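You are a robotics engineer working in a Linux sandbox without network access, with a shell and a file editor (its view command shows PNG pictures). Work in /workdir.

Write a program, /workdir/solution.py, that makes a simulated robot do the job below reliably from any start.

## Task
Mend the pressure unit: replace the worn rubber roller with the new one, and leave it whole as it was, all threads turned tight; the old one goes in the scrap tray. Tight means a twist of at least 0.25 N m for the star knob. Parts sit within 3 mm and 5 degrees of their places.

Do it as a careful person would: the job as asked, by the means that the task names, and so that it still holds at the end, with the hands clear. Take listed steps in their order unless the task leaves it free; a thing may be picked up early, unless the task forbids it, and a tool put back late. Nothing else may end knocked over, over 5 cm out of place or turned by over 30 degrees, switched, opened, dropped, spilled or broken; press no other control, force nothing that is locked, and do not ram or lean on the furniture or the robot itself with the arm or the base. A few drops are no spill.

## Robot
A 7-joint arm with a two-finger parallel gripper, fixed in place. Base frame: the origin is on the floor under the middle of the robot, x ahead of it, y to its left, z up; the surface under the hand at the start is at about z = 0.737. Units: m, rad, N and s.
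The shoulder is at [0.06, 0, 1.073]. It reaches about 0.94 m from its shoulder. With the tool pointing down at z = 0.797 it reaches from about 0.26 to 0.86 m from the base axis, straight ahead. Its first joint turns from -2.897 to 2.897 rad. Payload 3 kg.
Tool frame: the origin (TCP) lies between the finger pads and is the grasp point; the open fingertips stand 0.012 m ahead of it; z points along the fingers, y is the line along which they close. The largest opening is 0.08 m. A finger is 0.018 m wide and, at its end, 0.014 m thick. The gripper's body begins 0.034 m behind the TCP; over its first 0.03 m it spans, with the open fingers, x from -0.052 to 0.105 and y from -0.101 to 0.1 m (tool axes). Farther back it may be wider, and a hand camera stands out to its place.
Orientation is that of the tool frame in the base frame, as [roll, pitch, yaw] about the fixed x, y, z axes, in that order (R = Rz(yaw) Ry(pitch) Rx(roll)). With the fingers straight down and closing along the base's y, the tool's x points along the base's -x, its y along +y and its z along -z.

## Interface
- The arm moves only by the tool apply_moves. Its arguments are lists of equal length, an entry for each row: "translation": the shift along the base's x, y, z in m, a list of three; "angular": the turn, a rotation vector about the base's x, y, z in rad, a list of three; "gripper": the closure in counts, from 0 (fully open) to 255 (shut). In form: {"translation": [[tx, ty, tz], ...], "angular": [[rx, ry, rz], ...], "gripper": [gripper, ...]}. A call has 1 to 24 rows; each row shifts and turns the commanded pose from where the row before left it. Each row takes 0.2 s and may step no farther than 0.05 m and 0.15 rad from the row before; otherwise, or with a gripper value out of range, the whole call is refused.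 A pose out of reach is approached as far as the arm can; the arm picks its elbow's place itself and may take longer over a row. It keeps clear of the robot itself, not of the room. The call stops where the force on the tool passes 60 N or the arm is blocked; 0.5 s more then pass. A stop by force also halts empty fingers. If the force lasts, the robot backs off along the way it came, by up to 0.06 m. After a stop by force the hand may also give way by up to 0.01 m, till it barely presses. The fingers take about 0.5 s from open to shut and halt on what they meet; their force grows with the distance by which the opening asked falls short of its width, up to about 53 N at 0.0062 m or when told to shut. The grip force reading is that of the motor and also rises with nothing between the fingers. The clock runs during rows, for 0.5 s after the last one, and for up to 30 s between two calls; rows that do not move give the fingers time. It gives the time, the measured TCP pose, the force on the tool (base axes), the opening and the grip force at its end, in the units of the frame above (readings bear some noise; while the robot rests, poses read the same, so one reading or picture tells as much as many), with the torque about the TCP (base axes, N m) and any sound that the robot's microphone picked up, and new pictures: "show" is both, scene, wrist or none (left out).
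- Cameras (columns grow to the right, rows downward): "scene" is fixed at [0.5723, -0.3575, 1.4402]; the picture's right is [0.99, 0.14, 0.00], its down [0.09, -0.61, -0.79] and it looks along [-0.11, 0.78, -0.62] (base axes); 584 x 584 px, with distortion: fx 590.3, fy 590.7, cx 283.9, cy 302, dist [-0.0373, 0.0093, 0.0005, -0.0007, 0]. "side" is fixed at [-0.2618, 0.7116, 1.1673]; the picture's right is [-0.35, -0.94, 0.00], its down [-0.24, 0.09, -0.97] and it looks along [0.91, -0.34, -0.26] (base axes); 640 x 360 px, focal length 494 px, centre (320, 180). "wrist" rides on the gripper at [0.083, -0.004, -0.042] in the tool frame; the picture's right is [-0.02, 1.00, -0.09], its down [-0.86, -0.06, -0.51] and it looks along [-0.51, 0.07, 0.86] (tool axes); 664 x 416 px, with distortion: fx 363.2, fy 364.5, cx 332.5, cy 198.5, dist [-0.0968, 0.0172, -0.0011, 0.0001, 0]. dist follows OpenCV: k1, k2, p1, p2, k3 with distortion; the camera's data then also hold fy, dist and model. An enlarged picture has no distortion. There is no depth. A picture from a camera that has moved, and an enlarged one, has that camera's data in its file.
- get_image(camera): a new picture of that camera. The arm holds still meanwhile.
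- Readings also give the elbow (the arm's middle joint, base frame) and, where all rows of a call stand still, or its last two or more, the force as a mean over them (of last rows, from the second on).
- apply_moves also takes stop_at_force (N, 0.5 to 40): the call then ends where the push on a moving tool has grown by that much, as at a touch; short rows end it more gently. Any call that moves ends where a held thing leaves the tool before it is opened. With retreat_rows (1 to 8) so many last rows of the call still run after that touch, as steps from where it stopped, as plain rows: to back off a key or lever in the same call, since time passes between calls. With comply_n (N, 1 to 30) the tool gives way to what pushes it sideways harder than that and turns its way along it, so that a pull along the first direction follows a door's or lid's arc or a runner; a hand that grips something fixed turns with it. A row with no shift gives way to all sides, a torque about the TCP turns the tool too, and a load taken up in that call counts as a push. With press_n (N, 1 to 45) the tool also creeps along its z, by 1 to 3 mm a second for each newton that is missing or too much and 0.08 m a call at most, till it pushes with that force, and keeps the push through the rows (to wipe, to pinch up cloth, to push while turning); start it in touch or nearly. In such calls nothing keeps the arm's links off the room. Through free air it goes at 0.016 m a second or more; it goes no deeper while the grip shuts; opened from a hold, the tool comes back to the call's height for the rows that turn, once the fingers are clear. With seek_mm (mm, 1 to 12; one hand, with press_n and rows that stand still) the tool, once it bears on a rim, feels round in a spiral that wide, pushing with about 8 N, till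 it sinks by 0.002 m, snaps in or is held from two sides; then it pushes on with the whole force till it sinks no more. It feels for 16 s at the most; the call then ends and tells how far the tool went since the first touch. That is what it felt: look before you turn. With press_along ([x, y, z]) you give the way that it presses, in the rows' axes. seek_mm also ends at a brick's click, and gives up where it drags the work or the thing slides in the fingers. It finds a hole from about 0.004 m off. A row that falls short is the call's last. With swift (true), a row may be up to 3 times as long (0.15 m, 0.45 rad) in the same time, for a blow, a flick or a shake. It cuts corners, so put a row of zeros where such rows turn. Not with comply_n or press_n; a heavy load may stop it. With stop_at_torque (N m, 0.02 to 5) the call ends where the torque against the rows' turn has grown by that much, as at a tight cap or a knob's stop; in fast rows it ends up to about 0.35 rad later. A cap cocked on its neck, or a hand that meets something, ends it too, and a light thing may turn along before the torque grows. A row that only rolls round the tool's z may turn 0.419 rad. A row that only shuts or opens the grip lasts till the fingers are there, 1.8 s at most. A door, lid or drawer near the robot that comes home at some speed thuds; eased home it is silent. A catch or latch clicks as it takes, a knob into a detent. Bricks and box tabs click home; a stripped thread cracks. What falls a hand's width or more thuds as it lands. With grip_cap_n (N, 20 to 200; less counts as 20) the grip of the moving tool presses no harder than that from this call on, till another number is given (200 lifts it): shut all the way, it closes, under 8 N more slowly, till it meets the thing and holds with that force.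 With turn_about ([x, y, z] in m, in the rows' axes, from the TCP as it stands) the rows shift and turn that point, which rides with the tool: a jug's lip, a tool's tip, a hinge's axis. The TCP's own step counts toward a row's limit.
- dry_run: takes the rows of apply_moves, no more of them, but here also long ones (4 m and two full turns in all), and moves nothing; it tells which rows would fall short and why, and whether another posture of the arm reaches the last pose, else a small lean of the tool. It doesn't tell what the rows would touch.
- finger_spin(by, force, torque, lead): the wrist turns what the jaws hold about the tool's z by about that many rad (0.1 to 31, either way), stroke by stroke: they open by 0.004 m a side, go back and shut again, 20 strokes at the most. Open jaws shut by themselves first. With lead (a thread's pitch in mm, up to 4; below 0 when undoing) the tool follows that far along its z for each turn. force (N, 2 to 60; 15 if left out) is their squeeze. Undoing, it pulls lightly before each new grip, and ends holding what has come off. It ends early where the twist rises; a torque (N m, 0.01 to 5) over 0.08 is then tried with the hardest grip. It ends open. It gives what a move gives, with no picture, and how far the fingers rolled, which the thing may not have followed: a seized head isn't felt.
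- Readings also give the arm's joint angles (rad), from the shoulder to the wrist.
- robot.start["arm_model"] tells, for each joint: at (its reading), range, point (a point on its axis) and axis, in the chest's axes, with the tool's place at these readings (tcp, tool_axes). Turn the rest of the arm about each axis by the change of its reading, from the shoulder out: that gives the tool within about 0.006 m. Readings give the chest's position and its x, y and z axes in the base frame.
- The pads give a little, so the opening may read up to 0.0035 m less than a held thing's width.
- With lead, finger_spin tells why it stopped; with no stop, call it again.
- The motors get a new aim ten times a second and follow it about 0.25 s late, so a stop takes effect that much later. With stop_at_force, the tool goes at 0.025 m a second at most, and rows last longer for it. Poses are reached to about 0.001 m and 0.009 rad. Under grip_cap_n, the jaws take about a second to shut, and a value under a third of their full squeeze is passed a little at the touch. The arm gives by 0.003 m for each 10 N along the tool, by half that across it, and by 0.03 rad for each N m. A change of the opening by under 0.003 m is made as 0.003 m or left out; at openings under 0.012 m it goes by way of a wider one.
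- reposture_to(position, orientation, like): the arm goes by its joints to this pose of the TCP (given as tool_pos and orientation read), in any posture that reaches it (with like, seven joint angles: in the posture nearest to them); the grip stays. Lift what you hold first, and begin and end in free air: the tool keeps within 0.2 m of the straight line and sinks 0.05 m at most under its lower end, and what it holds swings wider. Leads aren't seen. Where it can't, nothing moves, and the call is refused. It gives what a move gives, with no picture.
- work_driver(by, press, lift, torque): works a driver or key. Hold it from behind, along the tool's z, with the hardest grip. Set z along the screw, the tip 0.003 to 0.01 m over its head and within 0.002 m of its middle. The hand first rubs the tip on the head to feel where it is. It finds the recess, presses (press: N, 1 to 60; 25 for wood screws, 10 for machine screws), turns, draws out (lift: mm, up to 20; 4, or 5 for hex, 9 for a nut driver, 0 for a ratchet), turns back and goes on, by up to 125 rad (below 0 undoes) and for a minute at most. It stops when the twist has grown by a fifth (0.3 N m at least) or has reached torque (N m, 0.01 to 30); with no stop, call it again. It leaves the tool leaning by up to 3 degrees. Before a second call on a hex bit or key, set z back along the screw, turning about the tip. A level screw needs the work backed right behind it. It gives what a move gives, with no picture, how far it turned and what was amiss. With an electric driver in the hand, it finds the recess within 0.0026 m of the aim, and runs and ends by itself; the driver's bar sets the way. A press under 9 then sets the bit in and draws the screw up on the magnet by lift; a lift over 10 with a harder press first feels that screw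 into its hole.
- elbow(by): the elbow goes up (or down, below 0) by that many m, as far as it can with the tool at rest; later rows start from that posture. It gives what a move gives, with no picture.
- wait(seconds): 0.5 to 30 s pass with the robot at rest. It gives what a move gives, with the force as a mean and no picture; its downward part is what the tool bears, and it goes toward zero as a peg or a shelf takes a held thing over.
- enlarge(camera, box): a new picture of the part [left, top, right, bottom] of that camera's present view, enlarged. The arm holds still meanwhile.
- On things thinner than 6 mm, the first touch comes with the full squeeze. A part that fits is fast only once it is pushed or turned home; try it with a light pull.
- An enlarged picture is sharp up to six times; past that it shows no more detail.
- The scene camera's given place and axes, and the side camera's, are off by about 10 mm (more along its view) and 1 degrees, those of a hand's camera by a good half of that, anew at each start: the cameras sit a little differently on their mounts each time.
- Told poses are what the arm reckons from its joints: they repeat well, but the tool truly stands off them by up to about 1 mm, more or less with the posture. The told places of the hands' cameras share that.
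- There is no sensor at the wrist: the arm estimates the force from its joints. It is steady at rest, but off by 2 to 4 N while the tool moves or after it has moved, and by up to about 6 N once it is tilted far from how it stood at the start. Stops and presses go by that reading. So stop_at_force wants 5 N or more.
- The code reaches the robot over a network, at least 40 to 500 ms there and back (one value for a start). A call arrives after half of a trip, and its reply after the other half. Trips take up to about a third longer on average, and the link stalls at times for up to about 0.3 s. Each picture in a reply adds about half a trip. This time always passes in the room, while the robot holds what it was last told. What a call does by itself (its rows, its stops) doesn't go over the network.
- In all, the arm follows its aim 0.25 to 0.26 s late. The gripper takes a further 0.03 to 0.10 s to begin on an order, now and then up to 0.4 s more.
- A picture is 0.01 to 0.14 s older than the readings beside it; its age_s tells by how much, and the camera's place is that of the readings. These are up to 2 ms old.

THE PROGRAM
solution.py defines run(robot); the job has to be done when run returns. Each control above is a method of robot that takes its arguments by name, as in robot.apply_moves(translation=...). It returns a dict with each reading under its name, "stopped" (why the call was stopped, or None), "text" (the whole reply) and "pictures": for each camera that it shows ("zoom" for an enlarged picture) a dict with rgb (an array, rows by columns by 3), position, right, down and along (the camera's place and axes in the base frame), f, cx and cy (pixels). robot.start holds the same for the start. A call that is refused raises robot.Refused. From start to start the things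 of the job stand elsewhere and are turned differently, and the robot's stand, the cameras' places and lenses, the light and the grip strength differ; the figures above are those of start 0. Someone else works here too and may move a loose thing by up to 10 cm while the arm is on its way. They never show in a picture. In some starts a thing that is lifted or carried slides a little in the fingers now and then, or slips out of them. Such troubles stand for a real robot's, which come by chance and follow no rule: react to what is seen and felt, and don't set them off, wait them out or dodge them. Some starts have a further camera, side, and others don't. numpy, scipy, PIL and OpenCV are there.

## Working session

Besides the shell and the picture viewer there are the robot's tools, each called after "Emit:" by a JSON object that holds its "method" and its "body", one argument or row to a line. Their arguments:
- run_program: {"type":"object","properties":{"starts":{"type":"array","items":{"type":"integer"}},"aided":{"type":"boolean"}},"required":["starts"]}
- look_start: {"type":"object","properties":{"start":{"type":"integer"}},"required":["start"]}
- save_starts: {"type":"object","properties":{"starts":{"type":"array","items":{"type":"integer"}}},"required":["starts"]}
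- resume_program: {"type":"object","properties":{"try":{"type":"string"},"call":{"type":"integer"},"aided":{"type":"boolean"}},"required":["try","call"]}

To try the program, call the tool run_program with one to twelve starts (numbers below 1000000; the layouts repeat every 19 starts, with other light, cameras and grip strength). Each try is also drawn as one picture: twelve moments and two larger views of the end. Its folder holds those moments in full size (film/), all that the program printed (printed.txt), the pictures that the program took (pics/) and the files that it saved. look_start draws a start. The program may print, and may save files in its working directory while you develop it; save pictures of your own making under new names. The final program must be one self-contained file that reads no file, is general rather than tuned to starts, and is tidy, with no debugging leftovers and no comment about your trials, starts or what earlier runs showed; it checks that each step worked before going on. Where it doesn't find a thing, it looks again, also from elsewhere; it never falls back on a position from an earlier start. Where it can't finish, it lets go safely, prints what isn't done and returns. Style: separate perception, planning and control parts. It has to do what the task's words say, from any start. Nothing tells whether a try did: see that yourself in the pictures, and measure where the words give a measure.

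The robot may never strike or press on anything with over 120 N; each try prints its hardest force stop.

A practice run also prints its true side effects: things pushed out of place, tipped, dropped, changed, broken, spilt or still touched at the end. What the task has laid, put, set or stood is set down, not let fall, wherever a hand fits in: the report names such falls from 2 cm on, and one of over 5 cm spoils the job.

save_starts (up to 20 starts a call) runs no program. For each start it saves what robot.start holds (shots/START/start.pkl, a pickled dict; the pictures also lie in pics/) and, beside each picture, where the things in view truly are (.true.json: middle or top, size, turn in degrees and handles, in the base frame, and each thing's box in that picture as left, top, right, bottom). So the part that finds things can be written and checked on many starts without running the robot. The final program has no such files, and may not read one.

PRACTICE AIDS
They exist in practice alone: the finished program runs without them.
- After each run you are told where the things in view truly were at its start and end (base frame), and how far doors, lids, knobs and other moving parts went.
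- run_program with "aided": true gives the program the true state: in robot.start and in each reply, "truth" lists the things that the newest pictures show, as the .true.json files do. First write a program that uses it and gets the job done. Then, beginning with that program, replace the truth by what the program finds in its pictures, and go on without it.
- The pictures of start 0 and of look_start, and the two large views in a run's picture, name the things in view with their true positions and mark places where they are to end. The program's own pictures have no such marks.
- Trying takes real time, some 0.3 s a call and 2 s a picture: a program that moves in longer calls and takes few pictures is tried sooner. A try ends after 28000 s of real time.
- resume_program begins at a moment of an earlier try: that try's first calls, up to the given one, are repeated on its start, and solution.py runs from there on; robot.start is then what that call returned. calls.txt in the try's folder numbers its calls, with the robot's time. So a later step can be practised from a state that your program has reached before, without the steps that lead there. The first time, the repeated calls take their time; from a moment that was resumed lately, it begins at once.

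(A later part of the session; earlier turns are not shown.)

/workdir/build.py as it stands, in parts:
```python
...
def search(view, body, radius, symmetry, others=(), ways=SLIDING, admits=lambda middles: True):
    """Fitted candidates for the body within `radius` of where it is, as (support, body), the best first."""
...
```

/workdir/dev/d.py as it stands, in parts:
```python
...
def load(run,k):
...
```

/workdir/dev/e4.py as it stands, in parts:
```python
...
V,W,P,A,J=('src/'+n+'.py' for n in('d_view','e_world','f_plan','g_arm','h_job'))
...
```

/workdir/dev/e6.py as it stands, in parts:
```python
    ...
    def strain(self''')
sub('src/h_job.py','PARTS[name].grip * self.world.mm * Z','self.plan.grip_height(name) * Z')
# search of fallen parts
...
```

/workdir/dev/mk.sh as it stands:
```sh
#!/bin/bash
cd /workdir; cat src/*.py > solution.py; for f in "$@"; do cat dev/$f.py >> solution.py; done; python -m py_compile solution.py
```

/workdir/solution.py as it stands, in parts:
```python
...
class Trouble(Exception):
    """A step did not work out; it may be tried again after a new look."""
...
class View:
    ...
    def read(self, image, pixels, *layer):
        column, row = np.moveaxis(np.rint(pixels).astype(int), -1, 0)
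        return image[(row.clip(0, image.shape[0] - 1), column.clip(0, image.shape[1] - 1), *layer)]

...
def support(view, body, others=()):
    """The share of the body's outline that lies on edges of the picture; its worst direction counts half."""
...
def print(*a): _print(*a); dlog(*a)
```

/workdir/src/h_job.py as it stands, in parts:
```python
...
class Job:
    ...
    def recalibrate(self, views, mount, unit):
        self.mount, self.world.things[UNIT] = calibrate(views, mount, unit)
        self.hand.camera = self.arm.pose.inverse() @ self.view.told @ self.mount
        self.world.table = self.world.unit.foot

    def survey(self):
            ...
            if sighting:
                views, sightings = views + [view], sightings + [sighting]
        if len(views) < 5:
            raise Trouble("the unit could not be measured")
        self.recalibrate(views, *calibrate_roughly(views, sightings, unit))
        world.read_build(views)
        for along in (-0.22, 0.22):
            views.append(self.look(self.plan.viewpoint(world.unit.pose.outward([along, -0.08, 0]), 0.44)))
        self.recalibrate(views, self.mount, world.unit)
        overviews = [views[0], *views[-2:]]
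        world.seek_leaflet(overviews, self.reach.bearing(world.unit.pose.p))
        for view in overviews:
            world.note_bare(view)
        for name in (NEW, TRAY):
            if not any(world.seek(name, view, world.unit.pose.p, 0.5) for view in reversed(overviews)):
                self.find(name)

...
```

```bash
cd /workdir && python - <<'E'
p='src/h_job.py'; s=open(p).read()
old="""        self.recalibrate(views, self.mount, world.unit)
"""
new=old+"""        if np.median([support(view, world.unit) for view in views]) < world.SURE:
            raise Trouble("the views of the unit don't agree")
"""
assert s.count(old)==1
open(p,'w').write(s.replace(old,new))
E
dev/mk.sh && wc solution.py && python -m pyflakes solution.py 2>&1 | head; python - <<'E'
import ast,re
src=open('/workdir/solution.py').read()
t=ast.parse(src)
names=[n.name for n in ast.walk(t) if isinstance(n,(ast.FunctionDef,ast.ClassDef))]
for n in ast.walk(t):
    if isinstance(n,ast.Assign):
        for x in n.targets:
            for y in ast.walk(x):
                if isinstance(y,ast.Name) and y.id.isupper(): names.append(y.id)
                if isinstance(y,ast.Attribute): names.append(y.attr)
for n in set(names):
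    if len(re.findall(r'\b'+n+r'\b',src))<2: print('unused',n)
print(max(map(len,src.split('\n'))))
E
ls; ls runs | tail -12
```

```text
 1835 10328 89581 solution.py
python3.13: No module named pyflakes
unused __add__
unused run
unused __matmul__
131
__pycache__
build.py
dev
pics
runs
shots
solution.py
src
start0
view
037_start107
038_start107
039_start107
039_start118
039_start119
039_start120
039_start121
039_start122
039_start123
039_start125
039_start195
039_start238
```

View /workdir/start0/pics/000_scene.png

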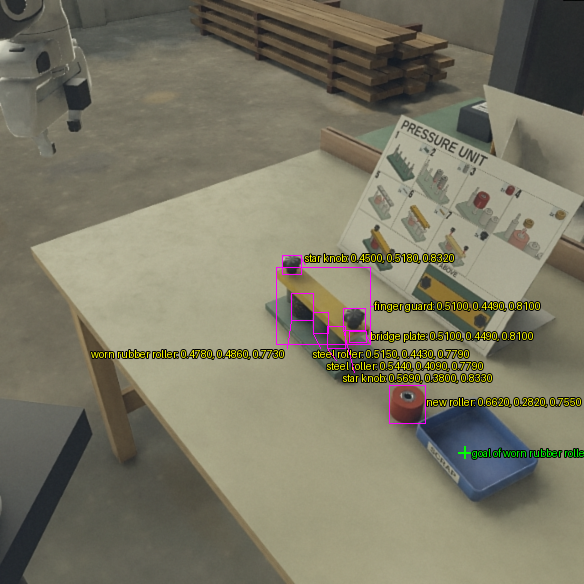

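Emit:
{"method": "run_program", "body": {
  "starts": [304,305,306,307,308,309,310,311,312,313]
}}

```text
start 304: the program ran to its end; ended at 1156 s after 439 calls; force stops 0; side effects: none; picture: runs/040_start304/film.png
truly, at the start (base frame, m): new roller middle [0.662, 0.282, 0.755], turned 33.0 degrees; steel roller middle [0.515, 0.443, 0.779], turned -49.0 degrees; steel roller middle [0.544, 0.409, 0.779], turned -49.0 degrees; bridge plate middle [0.51, 0.449, 0.81], turned -49.0 degrees; finger guard middle [0.51, 0.449, 0.81], turned -49.0 degrees; star knob middle [0.45, 0.518, 0.832], turned 87.0 degrees; star knob middle [0.569, 0.38, 0.833], turned -106.0 degrees; worn rubber roller middle [0.478, 0.486, 0.773], turned -49.0 degrees; scrap top [0.758, 0.214, 0.741], turned -55.0 degrees
truly, at the end (base frame, m): new roller middle [0.481, 0.49, 0.773], turned 27.0 degrees; steel roller middle [0.514, 0.444, 0.779], turned -55.0 degrees; steel roller middle [0.54, 0.408, 0.779], turned -54.0 degrees; bridge plate middle [0.51, 0.45, 0.81], turned -54.0 degrees; finger guard middle [0.509, 0.45, 0.81], turned -54.0 degrees; star knob middle [0.456, 0.524, 0.832], turned 79.0 degrees; star knob middle [0.563, 0.376, 0.832], turned -35.0 degrees; worn rubber roller middle [0.751, 0.209, 0.759], turned 5.0 degrees; scrap top [0.759, 0.215, 0.741], turned -55.0 degrees; scrap tray middle [0.759, 0.215, 0.751], turned -55.0 degrees; roller base middle [0.509, 0.45, 0.784], turned -54.0 degrees; roller leaflet middle [0.732, 0.641, 0.87], turned -48.0 degrees
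The collar isn't seen where it was; looking for it.
The unit is mended.

start 305: the program ran to its end; ended at 1118 s after 474 calls; force stops 0; side effects: none; picture: runs/040_start305/film.png
truly, at the start (base frame, m): new roller middle [0.297, 0.629, 0.755], turned -35.0 degrees; steel roller middle [0.114, 0.606, 0.78], turned 2.0 degrees; steel roller middle [0.16, 0.607, 0.78], turned 2.0 degrees; bridge plate middle [0.106, 0.606, 0.812], turned 2.0 degrees; finger guard middle [0.106, 0.606, 0.812], turned 2.0 degrees; star knob middle [0.013, 0.602, 0.834], turned 2.0 degrees; star knob middle [0.2, 0.609, 0.836], turned 90.0 degrees; worn rubber roller middle [0.057, 0.604, 0.773], turned 2.0 degrees; scrap top [0.45, 0.608, 0.741], turned 11.0 degrees; roller base middle [0.106, 0.606, 0.785], turned 2.0 degrees
truly, at the end (base frame, m): new roller middle [0.056, 0.605, 0.773], turned -70.0 degrees; steel roller middle [0.114, 0.607, 0.78], turned 2.0 degrees; steel roller middle [0.16, 0.608, 0.78], turned 2.0 degrees; bridge plate middle [0.106, 0.607, 0.812], turned 2.0 degrees; finger guard middle [0.107, 0.607, 0.812], turned 2.0 degrees; star knob middle [0.013, 0.604, 0.834], turned 147.0 degrees; star knob middle [0.2, 0.61, 0.834], turned 109.0 degrees; worn rubber roller middle [0.448, 0.623, 0.759], turned 56.0 degrees; scrap top [0.45, 0.608, 0.741], turned 11.0 degrees; scrap tray middle [0.45, 0.608, 0.751], turned 11.0 degrees; roller base middle [0.106, 0.607, 0.785], turned 2.0 degrees
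The unit is mended.

start 306: the program ran to its end; ended at 1201 s after 490 calls; force stops 0; side effects: none; picture: runs/040_start306/film.png
truly, at the start (base frame, m): new roller middle [0.481, 0.605, 0.752], turned -62.0 degrees; brass collar middle [0.233, 0.671, 0.795], turned 11.0 degrees; steel roller middle [0.289, 0.682, 0.776], turned 11.0 degrees; steel roller middle [0.334, 0.69, 0.776], turned 11.0 degrees; bridge plate middle [0.282, 0.68, 0.808], turned 11.0 degrees; finger guard middle [0.282, 0.68, 0.808], turned 11.0 degrees; star knob middle [0.19, 0.663, 0.83], turned 11.0 degrees; star knob middle [0.373, 0.697, 0.832], turned -136.0 degrees; worn rubber roller middle [0.233, 0.671, 0.77], turned 11.0 degrees; scrap top [0.633, 0.616, 0.737], turned -3.0 degrees; roller base middle [0.282, 0.68, 0.781], turned 11.0 degrees
truly, at the end (base frame, m): new roller middle [0.233, 0.67, 0.77], turned -92.0 degrees; brass collar middle [0.234, 0.67, 0.795], turned 145.0 degrees; steel roller middle [0.29, 0.681, 0.776], turned 10.0 degrees; steel roller middle [0.334, 0.689, 0.776], turned 10.0 degrees; bridge plate middle [0.283, 0.68, 0.808], turned 10.0 degrees; finger guard middle [0.282, 0.68, 0.808], turned 10.0 degrees; star knob middle [0.19, 0.662, 0.83], turned 116.0 degrees; star knob middle [0.374, 0.696, 0.83], turned -164.0 degrees; worn rubber roller middle [0.639, 0.61, 0.755], turned 44.0 degrees; scrap top [0.634, 0.616, 0.737], turned -2.0 degrees; scrap tray middle [0.634, 0.616, 0.748], turned -2.0 degrees; roller base middle [0.282, 0.679, 0.781], turned 10.0 degrees
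Trying again, as the collar didn't go onto the unit.
The unit is mended.

start 307: the program ran to its end; ended at 1245 s after 492 calls; force stops 0; side effects: none; picture: runs/040_start307/film.png
truly, at the start (base frame, m): new roller middle [0.459, 0.579, 0.749], turned 67.0 degrees; steel roller middle [0.279, 0.629, 0.775], turned -22.0 degrees; steel roller middle [0.323, 0.611, 0.775], turned -22.0 degrees; bridge plate middle [0.271, 0.632, 0.808], turned -22.0 degrees; finger guard middle [0.271, 0.632, 0.808], turned -22.0 degrees; star knob middle [0.181, 0.668, 0.831], turned -22.0 degrees; star knob middle [0.361, 0.596, 0.834], turned 42.0 degrees; worn rubber roller middle [0.223, 0.651, 0.768], turned -22.0 degrees; scrap top [0.618, 0.597, 0.735], turned -7.0 degrees
truly, at the end (base frame, m): new roller middle [0.224, 0.651, 0.768], turned -39.0 degrees; steel roller middle [0.279, 0.628, 0.775], turned -23.0 degrees; steel roller middle [0.323, 0.609, 0.775], turned -23.0 degrees; bridge plate middle [0.272, 0.63, 0.808], turned -23.0 degrees; finger guard middle [0.272, 0.63, 0.808], turned -23.0 degrees; star knob middle [0.182, 0.668, 0.831], turned 73.0 degrees; star knob middle [0.361, 0.593, 0.831], turned 76.0 degrees; worn rubber roller middle [0.622, 0.589, 0.753], turned 38.0 degrees; scrap top [0.618, 0.598, 0.735], turned -7.0 degrees; scrap tray middle [0.618, 0.598, 0.746], turned -7.0 degrees; roller base middle [0.272, 0.63, 0.78], turned -23.0 degrees; roller leaflet middle [0.439, 0.949, 0.863], turned -7.0 degrees
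Trying again, as the fingers missed the first star knob.
The first star knob isn't seen where it was; looking for it.
The unit is mended.

start 308: the program ran to its end; ended at 1105 s after 459 calls; force stops 0; side effects: none; picture: runs/040_start308/film.png
truly, at the start (base frame, m): new roller middle [0.409, 0.559, 0.753], turned -85.0 degrees; brass collar middle [0.129, 0.627, 0.795], turned -7.0 degrees; steel roller middle [0.185, 0.62, 0.777], turned -7.0 degrees; steel roller middle [0.229, 0.615, 0.777], turned -7.0 degrees; bridge plate middle [0.177, 0.621, 0.808], turned -7.0 degrees; finger guard middle [0.177, 0.621, 0.808], turned -7.0 degrees; star knob middle [0.086, 0.632, 0.832], turned -35.0 degrees; star knob middle [0.268, 0.61, 0.83], turned -7.0 degrees; worn rubber roller middle [0.129, 0.627, 0.771], turned -7.0 degrees; scrap top [0.522, 0.615, 0.739], turned 10.0 degrees
truly, at the end (base frame, m): new roller middle [0.127, 0.63, 0.771], turned -116.0 degrees; brass collar middle [0.128, 0.629, 0.795], turned 7.0 degrees; steel roller middle [0.183, 0.622, 0.777], turned -8.0 degrees; steel roller middle [0.228, 0.616, 0.777], turned -8.0 degrees; bridge plate middle [0.176, 0.623, 0.808], turned -8.0 degrees; finger guard middle [0.177, 0.623, 0.808], turned -8.0 degrees; star knob middle [0.085, 0.635, 0.83], turned 15.0 degrees; star knob middle [0.267, 0.611, 0.83], turned 95.0 degrees; worn rubber roller middle [0.523, 0.628, 0.757], turned 56.0 degrees; scrap top [0.523, 0.615, 0.739], turned 10.0 degrees; scrap tray middle [0.523, 0.615, 0.751], turned 10.0 degrees; roller leaflet middle [0.324, 0.799, 0.868], turned 2.0 degrees; roller base middle [0.176, 0.623, 0.782], turned -8.0 degrees
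The unit is mended.

start 309: the program ran to its end; ended at 1060 s after 419 calls; force stops 0; side effects: none; picture: runs/040_start309/film.png
truly, at the start (base frame, m): new roller middle [0.386, 0.622, 0.749], turned -45.0 degrees; steel roller middle [0.184, 0.614, 0.774], turned 3.0 degrees; steel roller middle [0.23, 0.617, 0.774], turned 3.0 degrees; bridge plate middle [0.176, 0.614, 0.806], turned 3.0 degrees; finger guard middle [0.176, 0.614, 0.806], turned 3.0 degrees; star knob middle [0.082, 0.609, 0.829], turned -161.0 degrees; star knob middle [0.27, 0.619, 0.828], turned 3.0 degrees; worn rubber roller middle [0.126, 0.611, 0.767], turned 3.0 degrees; scrap top [0.531, 0.594, 0.735], turned -11.0 degrees
truly, at the end (base frame, m): new roller middle [0.125, 0.612, 0.767], turned -74.0 degrees; steel roller middle [0.183, 0.616, 0.774], turned 4.0 degrees; steel roller middle [0.228, 0.62, 0.774], turned 4.0 degrees; bridge plate middle [0.175, 0.616, 0.806], turned 4.0 degrees; finger guard middle [0.174, 0.616, 0.806], turned 4.0 degrees; star knob middle [0.081, 0.609, 0.828], turned 83.0 degrees; star knob middle [0.269, 0.622, 0.828], turned 110.0 degrees; worn rubber roller middle [0.535, 0.609, 0.754], turned 50.0 degrees; scrap top [0.531, 0.595, 0.735], turned -11.0 degrees; scrap tray middle [0.531, 0.595, 0.747], turned -11.0 degrees; roller base middle [0.175, 0.616, 0.779], turned 4.0 degrees; roller leaflet middle [0.289, 0.93, 0.864], turned 11.0 degrees
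The unit is mended.

start 310: the program ran to its end; ended at 986 s after 428 calls; force stops 0; side effects: none; picture: runs/040_start310/film.png
truly, at the start (base frame, m): new roller middle [0.277, 0.445, 0.756], turned -112.0 degrees; steel roller middle [0.116, 0.562, 0.781], turned 10.0 degrees; steel roller middle [0.161, 0.57, 0.781], turned 10.0 degrees; bridge plate middle [0.109, 0.56, 0.812], turned 10.0 degrees; finger guard middle [0.109, 0.56, 0.812], turned 10.0 degrees; star knob middle [0.017, 0.544, 0.835], turned 10.0 degrees; star knob middle [0.2, 0.577, 0.836], turned 90.0 degrees; worn rubber roller middle [0.06, 0.552, 0.774], turned 10.0 degrees; scrap top [0.429, 0.581, 0.743], turned -5.0 degrees; roller base middle [0.109, 0.56, 0.786], turned 10.0 degrees; scrap tray middle [0.429, 0.581, 0.754], turned -5.0 degrees
truly, at the end (base frame, m): new roller middle [0.06, 0.55, 0.774], turned -157.0 degrees; steel roller middle [0.116, 0.56, 0.781], turned 10.0 degrees; steel roller middle [0.161, 0.568, 0.781], turned 10.0 degrees; bridge plate middle [0.108, 0.559, 0.812], turned 10.0 degrees; finger guard middle [0.109, 0.559, 0.812], turned 10.0 degrees; star knob middle [0.017, 0.543, 0.835], turned -151.0 degrees; star knob middle [0.201, 0.575, 0.835], turned 161.0 degrees; worn rubber roller middle [0.43, 0.595, 0.761], turned 56.0 degrees; scrap top [0.429, 0.582, 0.743], turned -5.0 degrees; scrap tray middle [0.429, 0.582, 0.754], turned -5.0 degrees; roller leaflet middle [0.164, 0.842, 0.871], turned -18.0 degrees; roller base middle [0.109, 0.559, 0.786], turned 10.0 degrees
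The unit is mended.

start 311: the program ran to its end; ended at 1171 s after 477 calls; force stops 0; side effects: none; picture: runs/040_start311/film.png
truly, at the start (base frame, m): new roller middle [0.713, 0.338, 0.752], turned -115.0 degrees; brass collar middle [0.427, 0.46, 0.796], turned -36.0 degrees; steel roller middle [0.475, 0.426, 0.777], turned -36.0 degrees; steel roller middle [0.513, 0.398, 0.777], turned -36.0 degrees; bridge plate middle [0.468, 0.43, 0.809], turned -36.0 degrees; finger guard middle [0.468, 0.43, 0.809], turned -36.0 degrees; star knob middle [0.391, 0.486, 0.833], turned 91.0 degrees; star knob middle [0.546, 0.374, 0.832], turned -36.0 degrees; worn rubber roller middle [0.427, 0.46, 0.77], turned -36.0 degrees; scrap top [0.725, 0.173, 0.737], turned -45.0 degrees; roller base middle [0.468, 0.43, 0.782], turned -36.0 degrees
truly, at the end (base frame, m): new roller middle [0.429, 0.46, 0.77], turned -177.0 degrees; steel roller middle [0.476, 0.425, 0.777], turned -37.0 degrees; steel roller middle [0.513, 0.397, 0.777], turned -37.0 degrees; bridge plate middle [0.469, 0.43, 0.809], turned -37.0 degrees; finger guard middle [0.47, 0.43, 0.809], turned -37.0 degrees; star knob middle [0.393, 0.487, 0.832], turned 106.0 degrees; star knob middle [0.546, 0.372, 0.832], turned 135.0 degrees; worn rubber roller middle [0.736, 0.183, 0.756], turned 15.0 degrees; scrap top [0.725, 0.173, 0.737], turned -45.0 degrees; scrap tray middle [0.725, 0.173, 0.748], turned -45.0 degrees; roller base middle [0.469, 0.43, 0.782], turned -37.0 degrees
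Trying again, as the new roller slipped out of the fingers.
Trying again, as the fingers met something at the finger guard.
The finger guard isn't seen where it was; looking for it.
Trying again, as the finger guard slipped out of the fingers.
The unit is mended.

start 312: the program ran to its end; ended at 974 s after 406 calls; force stops 0; side effects: none; picture: runs/040_start312/film.png
truly, at the start (base frame, m): new roller middle [0.414, 0.423, 0.751], turned 93.0 degrees; steel roller middle [0.175, 0.543, 0.776], turned -3.0 degrees; steel roller middle [0.221, 0.541, 0.776], turned -3.0 degrees; bridge plate middle [0.168, 0.544, 0.807], turned -3.0 degrees; finger guard middle [0.168, 0.544, 0.807], turned -3.0 degrees; star knob middle [0.075, 0.548, 0.829], turned 114.0 degrees; star knob middle [0.26, 0.539, 0.829], turned -3.0 degrees; worn rubber roller middle [0.119, 0.546, 0.769], turned -3.0 degrees; scrap top [0.522, 0.494, 0.737], turned -7.0 degrees; roller base middle [0.168, 0.544, 0.78], turned -3.0 degrees; roller leaflet middle [0.22, 0.755, 0.866], turned -9.0 degrees
truly, at the end (base frame, m): new roller middle [0.118, 0.545, 0.769], turned 47.0 degrees; steel roller middle [0.175, 0.542, 0.776], turned -3.0 degrees; steel roller middle [0.22, 0.54, 0.776], turned -3.0 degrees; bridge plate middle [0.167, 0.543, 0.807], turned -3.0 degrees; finger guard middle [0.168, 0.543, 0.807], turned -3.0 degrees; star knob middle [0.075, 0.547, 0.829], turned 127.0 degrees; star knob middle [0.26, 0.537, 0.829], turned 9.0 degrees; worn rubber roller middle [0.523, 0.488, 0.755], turned 42.0 degrees; scrap top [0.522, 0.495, 0.737], turned -7.0 degrees; scrap tray middle [0.522, 0.495, 0.749], turned -7.0 degrees; roller base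 middle [0.167, 0.542, 0.78], turned -3.0 degrees; roller leaflet middle [0.22, 0.755, 0.866], turned -9.0 degrees
The unit is mended.

start 313: the program ran to its end; ended at 1047 s after 458 calls; force stops 0; side effects: none; picture: runs/040_start313/film.png
truly, at the start (base frame, m): new roller middle [0.76, 0.377, 0.761], turned 130.0 degrees; steel roller middle [0.608, 0.437, 0.786], turned -45.0 degrees; steel roller middle [0.641, 0.404, 0.786], turned -45.0 degrees; bridge plate middle [0.602, 0.442, 0.819], turned -45.0 degrees; finger guard middle [0.602, 0.442, 0.819], turned -45.0 degrees; star knob middle [0.534, 0.51, 0.842], turned 109.0 degrees; star knob middle [0.67, 0.375, 0.842], turned -45.0 degrees; worn rubber roller middle [0.566, 0.478, 0.779], turned -45.0 degrees; scrap top [0.85, 0.269, 0.746], turned 130.0 degrees
truly, at the end (base frame, m): new roller middle [0.57, 0.486, 0.779], turned 79.0 degrees; steel roller middle [0.607, 0.44, 0.786], turned -51.0 degrees; steel roller middle [0.636, 0.403, 0.786], turned -51.0 degrees; bridge plate middle [0.602, 0.446, 0.819], turned -51.0 degrees; finger guard middle [0.602, 0.446, 0.819], turned -51.0 degrees; star knob middle [0.542, 0.52, 0.842], turned 150.0 degrees; star knob middle [0.662, 0.371, 0.842], turned 119.0 degrees; worn rubber roller middle [0.849, 0.265, 0.765], turned 13.0 degrees; scrap top [0.851, 0.269, 0.746], turned 130.0 degrees; scrap tray middle [0.851, 0.269, 0.757], turned 130.0 degrees; roller base middle [0.602, 0.446, 0.791], turned -51.0 degrees; roller leaflet middle [0.946, 0.617, 0.875], turned -50.0 degrees
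Trying again, as the fingers met something at the finger guard.
The finger guard isn't seen where it was; looking for it.
The unit is mended.
```

```bash
cd /workdir; ls runs/040_start304 runs/040_start304/film; tail -5 runs/040_start304/calls.txt | cut -c1-250; cat runs/040_start311/printed.txt; python -c "
from PIL import Image
print(Image.open('runs/040_start304/film.png').size)"
```

```text
runs/040_start304:
calls.txt
film
film.png
pics
printed.txt
solution.py

runs/040_start304/film:
00_0s.png
01_69s.png
02_103s.png
03_150s.png
04_187s.png
05_263s.png
06_330s.png
07_458s.png
08_571s.png
09_814s.png
10_1003s.png
11_1156s.png
435 1149.5 s apply_moves
436 1150.9 s apply_moves
437 1152.0 s apply_moves
438 1153.5 s apply_moves
439 1155.6 s apply_moves
Trying again, as the new roller slipped out of the fingers.
Trying again, as the fingers met something at the finger guard.
The finger guard isn't seen where it was; looking for it.
Trying again, as the finger guard slipped out of the fingers.
The unit is mended.
(1280, 1000)
```

View /workdir/runs/040_start311/film.png

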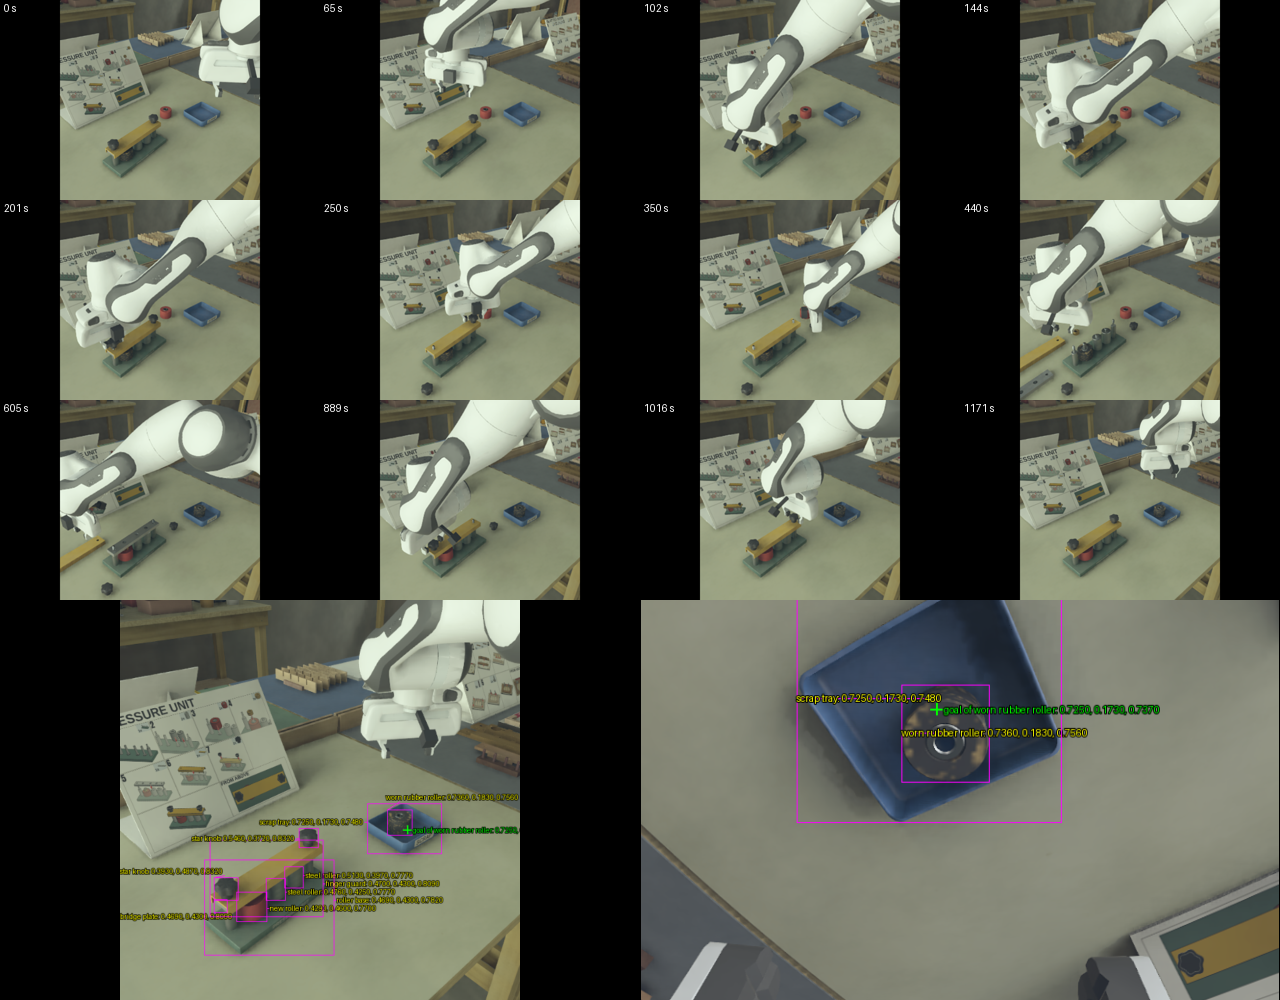

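```bash
cd /workdir && ls runs/040_start306/pics | head -8; ls runs/040_start306/pics | wc -l; cat runs/040_start306/pics/$(ls runs/040_start306/pics | grep json | sed -n 30p); head -3 runs/040_start306/calls.txt; python - <<'E'
import glob,cv2,numpy as np
fs=sorted(glob.glob('runs/040_start306/pics/*wrist*.png'))+sorted(glob.glob('runs/040_start306/pics/*wrist*.jpg'))
print(len(fs))
ims=[]
for f in fs[28:58]:
    im=cv2.resize(cv2.imread(f),None,fx=.42,fy=.42,interpolation=cv2.INTER_AREA); cv2.putText(im,f.split('/')[-1][:3],(4,16),0,.55,(0,255,255),2); ims.append(im)
cv2.imwrite('view/a.png',np.vstack([np.hstack(ims[i:i+5]) for i in range(0,30,5)]))
E
```

```text
000_scene.json
000_scene.png
000_side.json
000_side.png
000_wrist.json
000_wrist.png
003_wrist.json
003_wrist.png
138
{"position": [0.0627, 0.5495, 0.8381], "right": [-0.8807, -0.4713, -0.047], "down": [-0.4313, 0.7569, 0.491], "along": [-0.1958, 0.4528, -0.8699], "f": 392.7, "cx": 337.0, "cy": 210.2, "fy": 391.9, "dist": [-0.0825, 0.0084, -0.0024, 0.0002, 0], "model": "radial", "age_s": 0.077}1 20.4 s apply_moves
2 21.3 s apply_moves
3 41.5 s apply_moves
67
```

View /workdir/view/a.png

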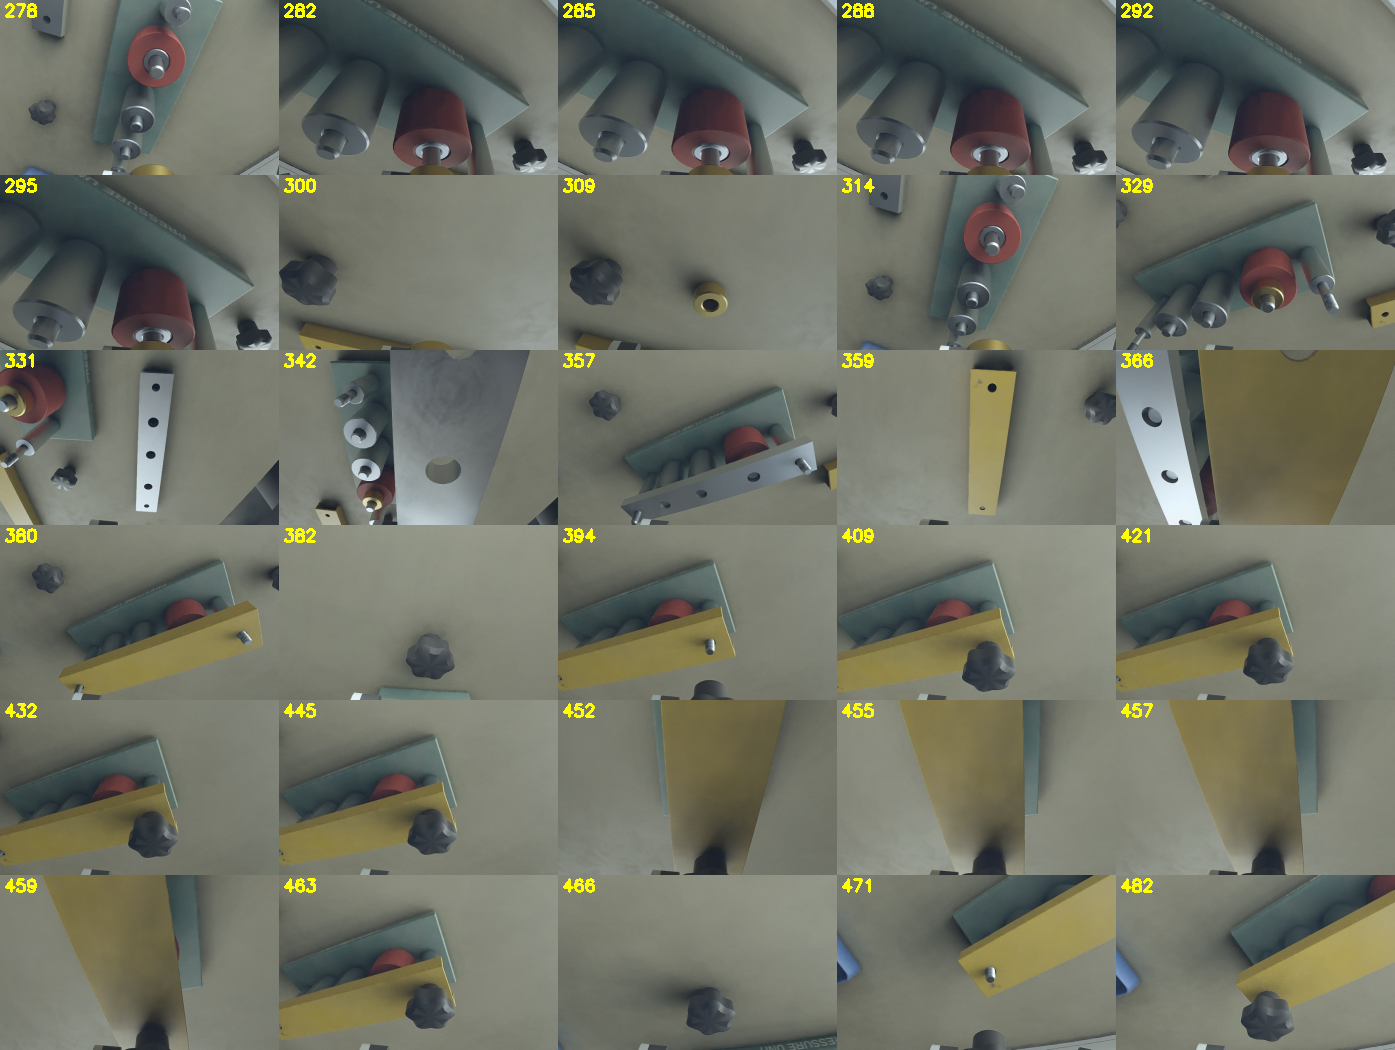

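```bash
cd /workdir && cat > dev/collar.py <<'E'
import glob,cv2,json,sys,numpy as np
def crops(run,P):
    out=[]
    for s,p in P.items():
        best=None
        for f in sorted(glob.glob(f'runs/{run}_start{s}/pics/*wrist.png')):
            c=json.load(open(f[:-3]+'json')); R=np.array([c['right'],c['down'],c['along']]); K=np.array([[c['f'],0,c['cx']],[0,c['fy'],c['cy']],[0,0,1]])
            a=np.arange(24)*np.pi/12; pts=np.array(p)+np.c_[.021*np.cos(a),.021*np.sin(a),0*a+.018]
            L=(pts-c['position'])@R.T
            if L[:,2].min()<.03 or np.abs(L[:,:2]/L[:,2:]).max()>1.1: continue
            u=cv2.projectPoints(L,np.zeros(3),np.zeros(3),K,np.array(c['dist'],float))[0][:,0].astype(int)
            im=cv2.imread(f)
            if u.min()<0 or u[:,0].max()>=im.shape[1] or u[:,1].max()>=im.shape[0]: continue
            px=im[u[:,1],u[:,0]].astype(float)+10
            if np.mean(px[:,2]/px[:,1]>1.35)>.55: best=(f,im,u.mean(0).astype(int))
        f,im,m=best; im=cv2.copyMakeBorder(im,100,100,100,100,0)[m[1]:m[1]+200,m[0]:m[0]+200].copy()
        cv2.putText(im,f'{s} #{f.split("/")[-1][:3]}',(4,16),0,.55,(0,255,255),2); out.append(im)
    while len(out)%5: out.append(out[0]*0)
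    cv2.imwrite('view/a.png',np.vstack([np.hstack(out[i:i+5]) for i in range(0,len(out),5)]))
E
python -c "
import sys; sys.path.insert(0,'dev')
from collar import *
crops('040',{304:[0.481,0.49,0.773],305:[0.056,0.605,0.773],306:[0.233,0.67,0.77],307:[0.224,0.651,0.768],308:[0.127,0.63,0.771],309:[0.125,0.612,0.767],310:[0.06,0.55,0.774],311:[0.429,0.46,0.77],312:[0.118,0.545,0.769],313:[0.57,0.486,0.779]})"
```

```text
Traceback (most recent call last):
  File "<string>", line 4, in <module>
    crops('040',{304:[0.481,0.49,0.773],305:[0.056,0.605,0.773],306:[0.233,0.67,0.77],307:[0.224,0.651,0.768],308:[0.127,0.63,0.771],309:[0.125,0.612,0.767],310:[0.06,0.55,0.774],311:[0.429,0.46,0.77],312:[0.118,0.545,0.769],313:[0.57,0.486,0.779]})
    ~~~~~^^^^^^^^^^^^^^^^^^^^^^^^^^^^^^^^^^^^^^^^^^^^^^^^^^^^^^^^^^^^^^^^^^^^^^^^^^^^^^^^^^^^^^^^^^^^^^^^^^^^^^^^^^^^^^^^^^^^^^^^^^^^^^^^^^^^^^^^^^^^^^^^^^^^^^^^^^^^^^^^^^^^^^^^^^^^^^^^^^^^^^^^^^^^^^^^^^^^^^^^^^^^^^^^^^^^^^^^^^^^^^^^^^^^^^^^^^^^^^^^
  File "/workdir/dev/collar.py", line 16, in crops
    f,im,m=best; im=cv2.copyMakeBorder(im,100,100,100,100,0)[m[1]:m[1]+200,m[0]:m[0]+200].copy()
    ^^^^^^
TypeError: cannot unpack non-iterable NoneType object
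```

View /workdir/view/a.png

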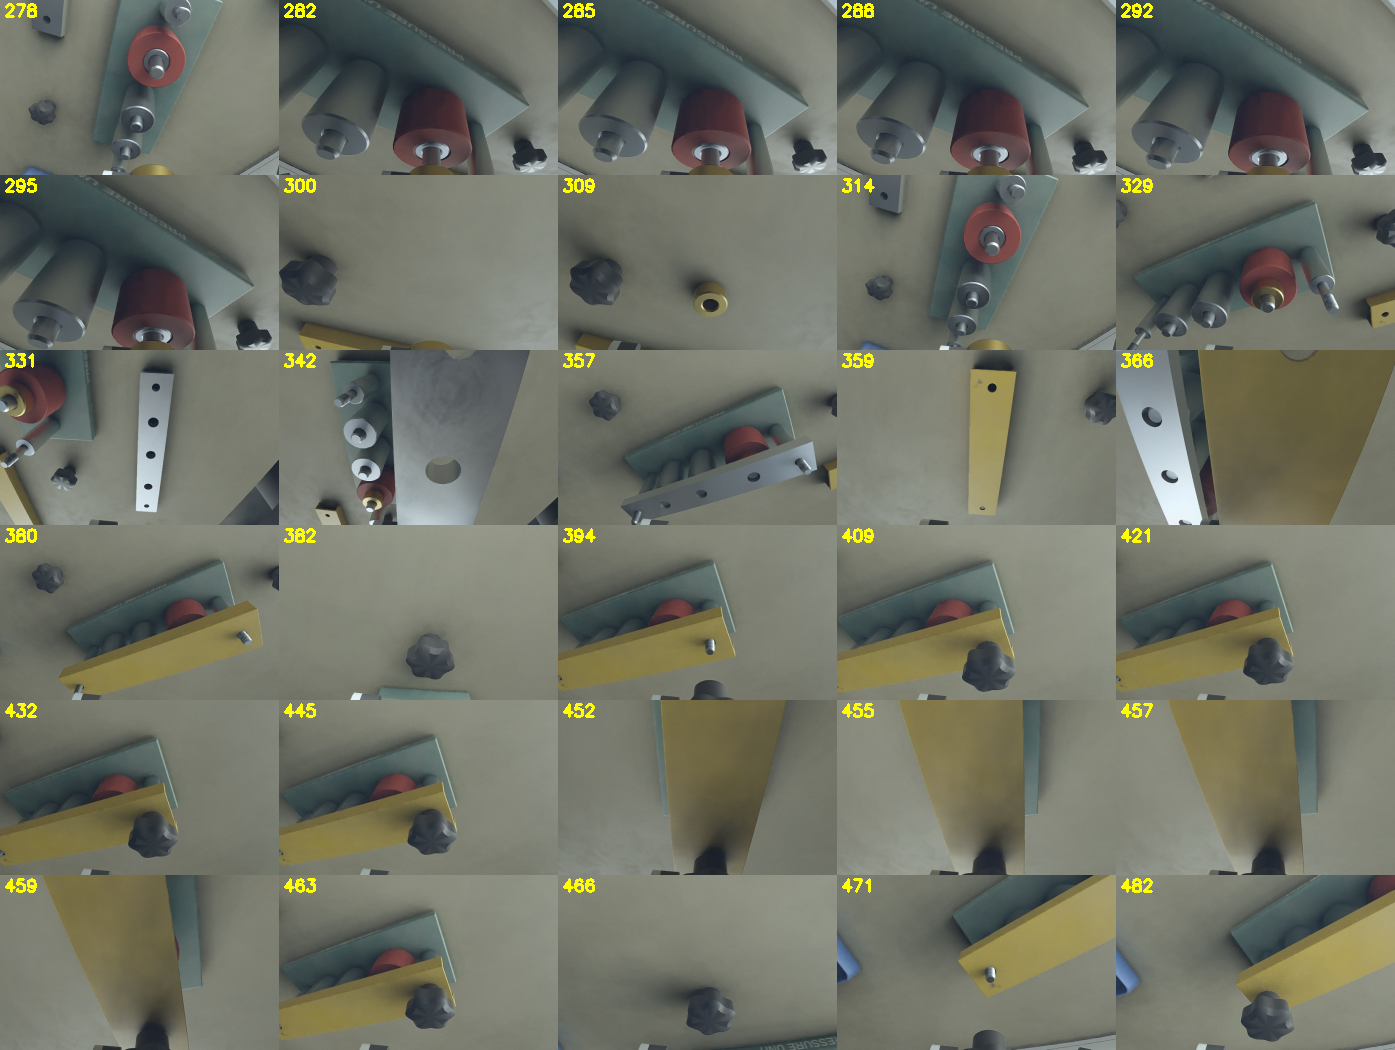

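```bash
cd /workdir && sed -i 's/if np.mean(px\[:,2\]\/px\[:,1\]>1.35)>.55: best=(f,im,u.mean(0).astype(int))/g=np.median(im[::8,::8],axis=(0,1))+10; best=(best or [])+[(np.mean(px[:,2]\/px[:,1]*g[1]\/g[2]>1.35),f,im,u.mean(0).astype(int))]/; s/f,im,m=best;/top=max(b[0] for b in best); _,f,im,m=[b for b in best if b[0]>=.55*top][-1];/' dev/collar.py && python -c "
import sys; sys.path.insert(0,'dev')
from collar import *
crops('040',{304:[0.481,0.49,0.773],305:[0.056,0.605,0.773],306:[0.233,0.67,0.77],307:[0.224,0.651,0.768],308:[0.127,0.63,0.771],309:[0.125,0.612,0.767],310:[0.06,0.55,0.774],311:[0.429,0.46,0.77],312:[0.118,0.545,0.769],313:[0.57,0.486,0.779]})"
```

```text
(no output)
```

View /workdir/view/a.png

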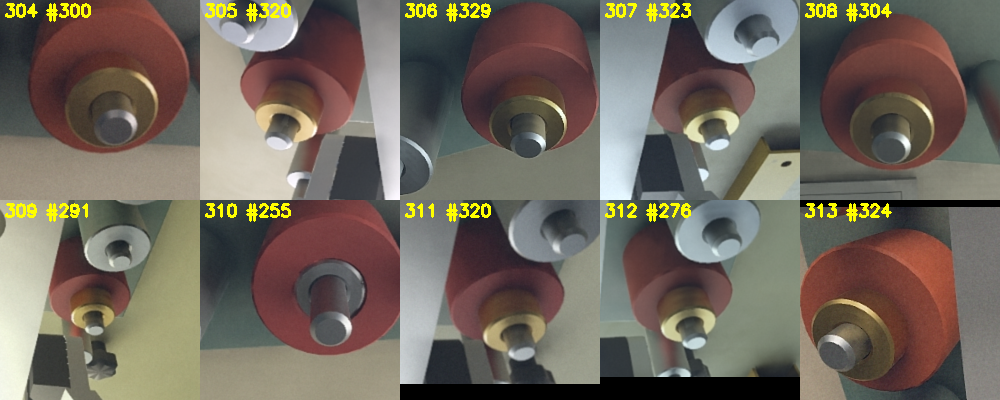

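```bash
cd /workdir && cat > dev/mont.py <<'E'
import glob,cv2,sys,numpy as np
run,lo,hi=sys.argv[1],int(sys.argv[2]),int(sys.argv[3]); sc=float(sys.argv[4]) if len(sys.argv)>4 else .42; cols=int(1400/664/sc)
fs=[f for f in sorted(glob.glob(f'runs/{run}/pics/*wrist.png')) if lo<=int(f.split('/')[-1].split('_')[0])<=hi]
ims=[]
for f in fs:
    im=cv2.resize(cv2.imread(f),None,fx=sc,fy=sc,interpolation=cv2.INTER_AREA); cv2.putText(im,f.split('/')[-1][:3],(4,16),0,.55,(0,255,255),2); ims.append(im)
while len(ims)%cols: ims.append(ims[0]*0)
cv2.imwrite('view/a.png',np.vstack([np.hstack(ims[i:i+cols]) for i in range(0,len(ims),cols)]))
E
python dev/mont.py 040_start310 255 335
```

```text
(no output)
```

View /workdir/view/a.png

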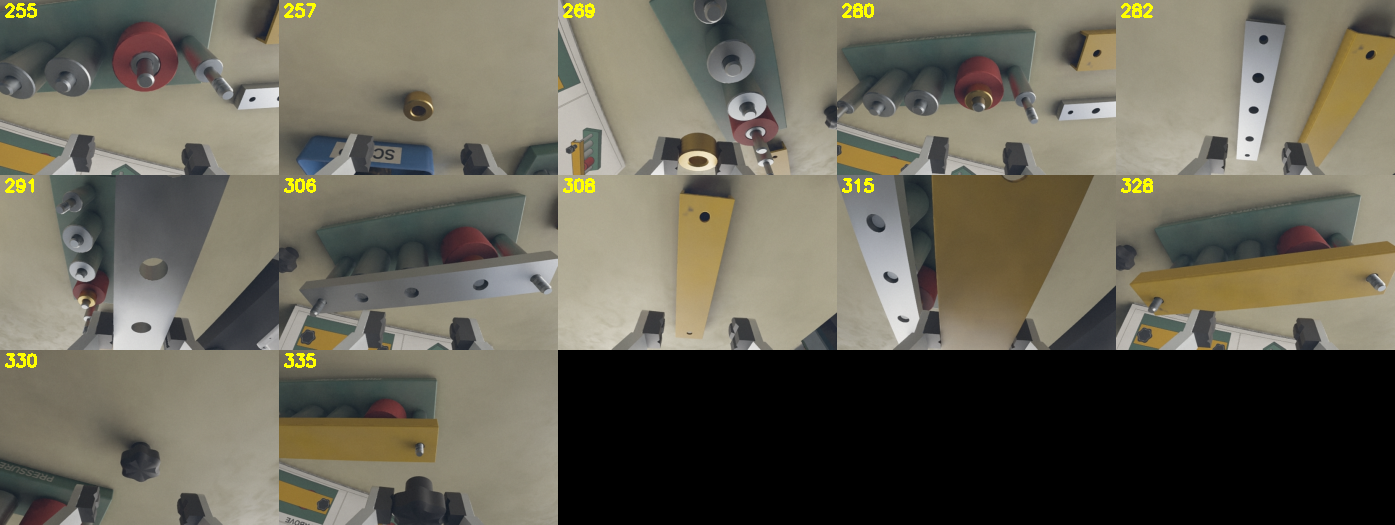

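```bash
cd /workdir && python - <<'E'
import glob,re
for f in sorted(glob.glob('runs/039_*/log.txt')):
    seqs=[];cur=None
    for l in open(f):
        m=re.search(r'a\[\s*(\S+)\s+(\S+)\s+(\S+?)\s*\].* T(\S+) w(\S+)',l)
        if not m: continue
        a=float(m[3])
        if abs(a+8.0)<.06: cur=[m[4]]; seqs.append(cur)
        elif cur is not None and abs(a+2.3)<.06: cur.append(m[4]+'/'+m[5])
        elif cur is not None and abs(a)<.01 and 'show' in l: cur[-1]+='('+m[4]+')'
        else: cur=None
    for s in seqs: print(f.split('/')[1],' '.join(s))
E
```

```text
039_start107 0.47 0.22/34.5(0.24) 0.37/34.5(0.2) 0.41/34.5(0.69) 0.77/34.5(0.48)
039_start107 -0.02 -0.47/34.8(-0.39) -0.27/34.8(-0.49) -0.42/34.8(0.31) 0.42/34.8(0.42) 0.59/34.8(0.29)
039_start118 0.01 0.19/34.2(0.34) 0.4/34.3(0.02) 0.34/34.2(0.38) 0.32/34.2(0.3) 0.45/34.2(0.29) 0.37/34.3(0.26) 0.58/34.3(0.26)
039_start118 0.44 0.28/34.2(0.49) 0.58/34.2(0.4) 0.55/34.2(0.53)
039_start119 0.38 0.5/35.2(0.24) -0.13/35.2(-0.14) 0.72/35.2(-0.17) 0.22/35.2(-0.2) 0.11/35.2(0.45) 0.56/35.2(-0.09) 0.8/35.2(0.49)
039_start119 0.24 0.69/35.2(0.64) 0.45/35.2(0.68) 0.73/35.2(0.54)
039_start120 0.57 0.53/34.7(0.59) 0.51/34.7(0.33) 0.52/34.7(0.7)
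039_start120 0.59 0.47/34.7(-0.01) 0.63/34.7(-0.17) -0.07/34.7(0.03) 0.79/34.7(0.5)
039_start121 0.09 0.49/35.3(0.03) 0.46/35.3(0.13) 0.09/35.6(-0.39) 0.58/35.6(-0.31) 0.11/35.6(-0.27) 0.36/35.6(0.27) 0.09/35.6(0.05) 0.24/35.6(0.4) 0.81/35.6(-0.16) 0.4/35.6(0.02)
039_start121 -0.12 0.37/35.6(0.15) -0.13/35.6(-0.03) 0.36/35.6(-0.39) 0.61/35.6(0.24) 0.41/35.6(0.41)
039_start122 0.31 0.37/35.0(0.32) 0.36/35.0(0.35) 0.56/35.0(0.31) 0.53/35.0(0.47)
039_start122 0.32 0.45/34.6(0.21) 0.37/34.6(0.49) 0.33/34.6(0.05) 0.28/34.6(0.37) 0.47/34.6(0.43) 0.52/34.6(0.45) 0.5/34.6(0.54)
039_start123 0.34 0.57/35.8(0.51) 0.6/35.8(0.45) 0.75/35.8(0.65)
039_start123 0.37 -0.13/36.0(-0.35) 0.27/36.0(-0.6) -0.23/36.0(-0.18) 0.17/35.8(0.26) 0.52/35.8(0.07) 0.01/35.8(0.05) 0.6/35.8(0.58) 0.17/35.8(0.46) 0.79/36.0(0.11)
039_start125 0.21 0.43/34.0(-0.27) 0.41/34.0(0.31) 0.6/34.0(0.37)
039_start125 0.02 0.42/34.0(0.05) 0.12/34.0(0.46) 0.73/34.0(-0.43) 0.44/34.0(-0.12) 0.2/34.0(-0.3)
039_start195 0.62 0.43/35.2(0.38) 0.84/35.2(0.37) 0.08/35.2(-0.13) 0.82/35.2(0.89)
039_start195 0.19 0.28/35.2(0.46) 0.75/35.2(0.48) 0.79/35.2(0.47)
039_start238 0.01 0.72/34.2(-0.11) 0.49/34.2(-0.06) 0.3/34.2(0.05)
039_start238 0.72 0.65/34.2(-0.18) 0.79/34.2(0.78)
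```

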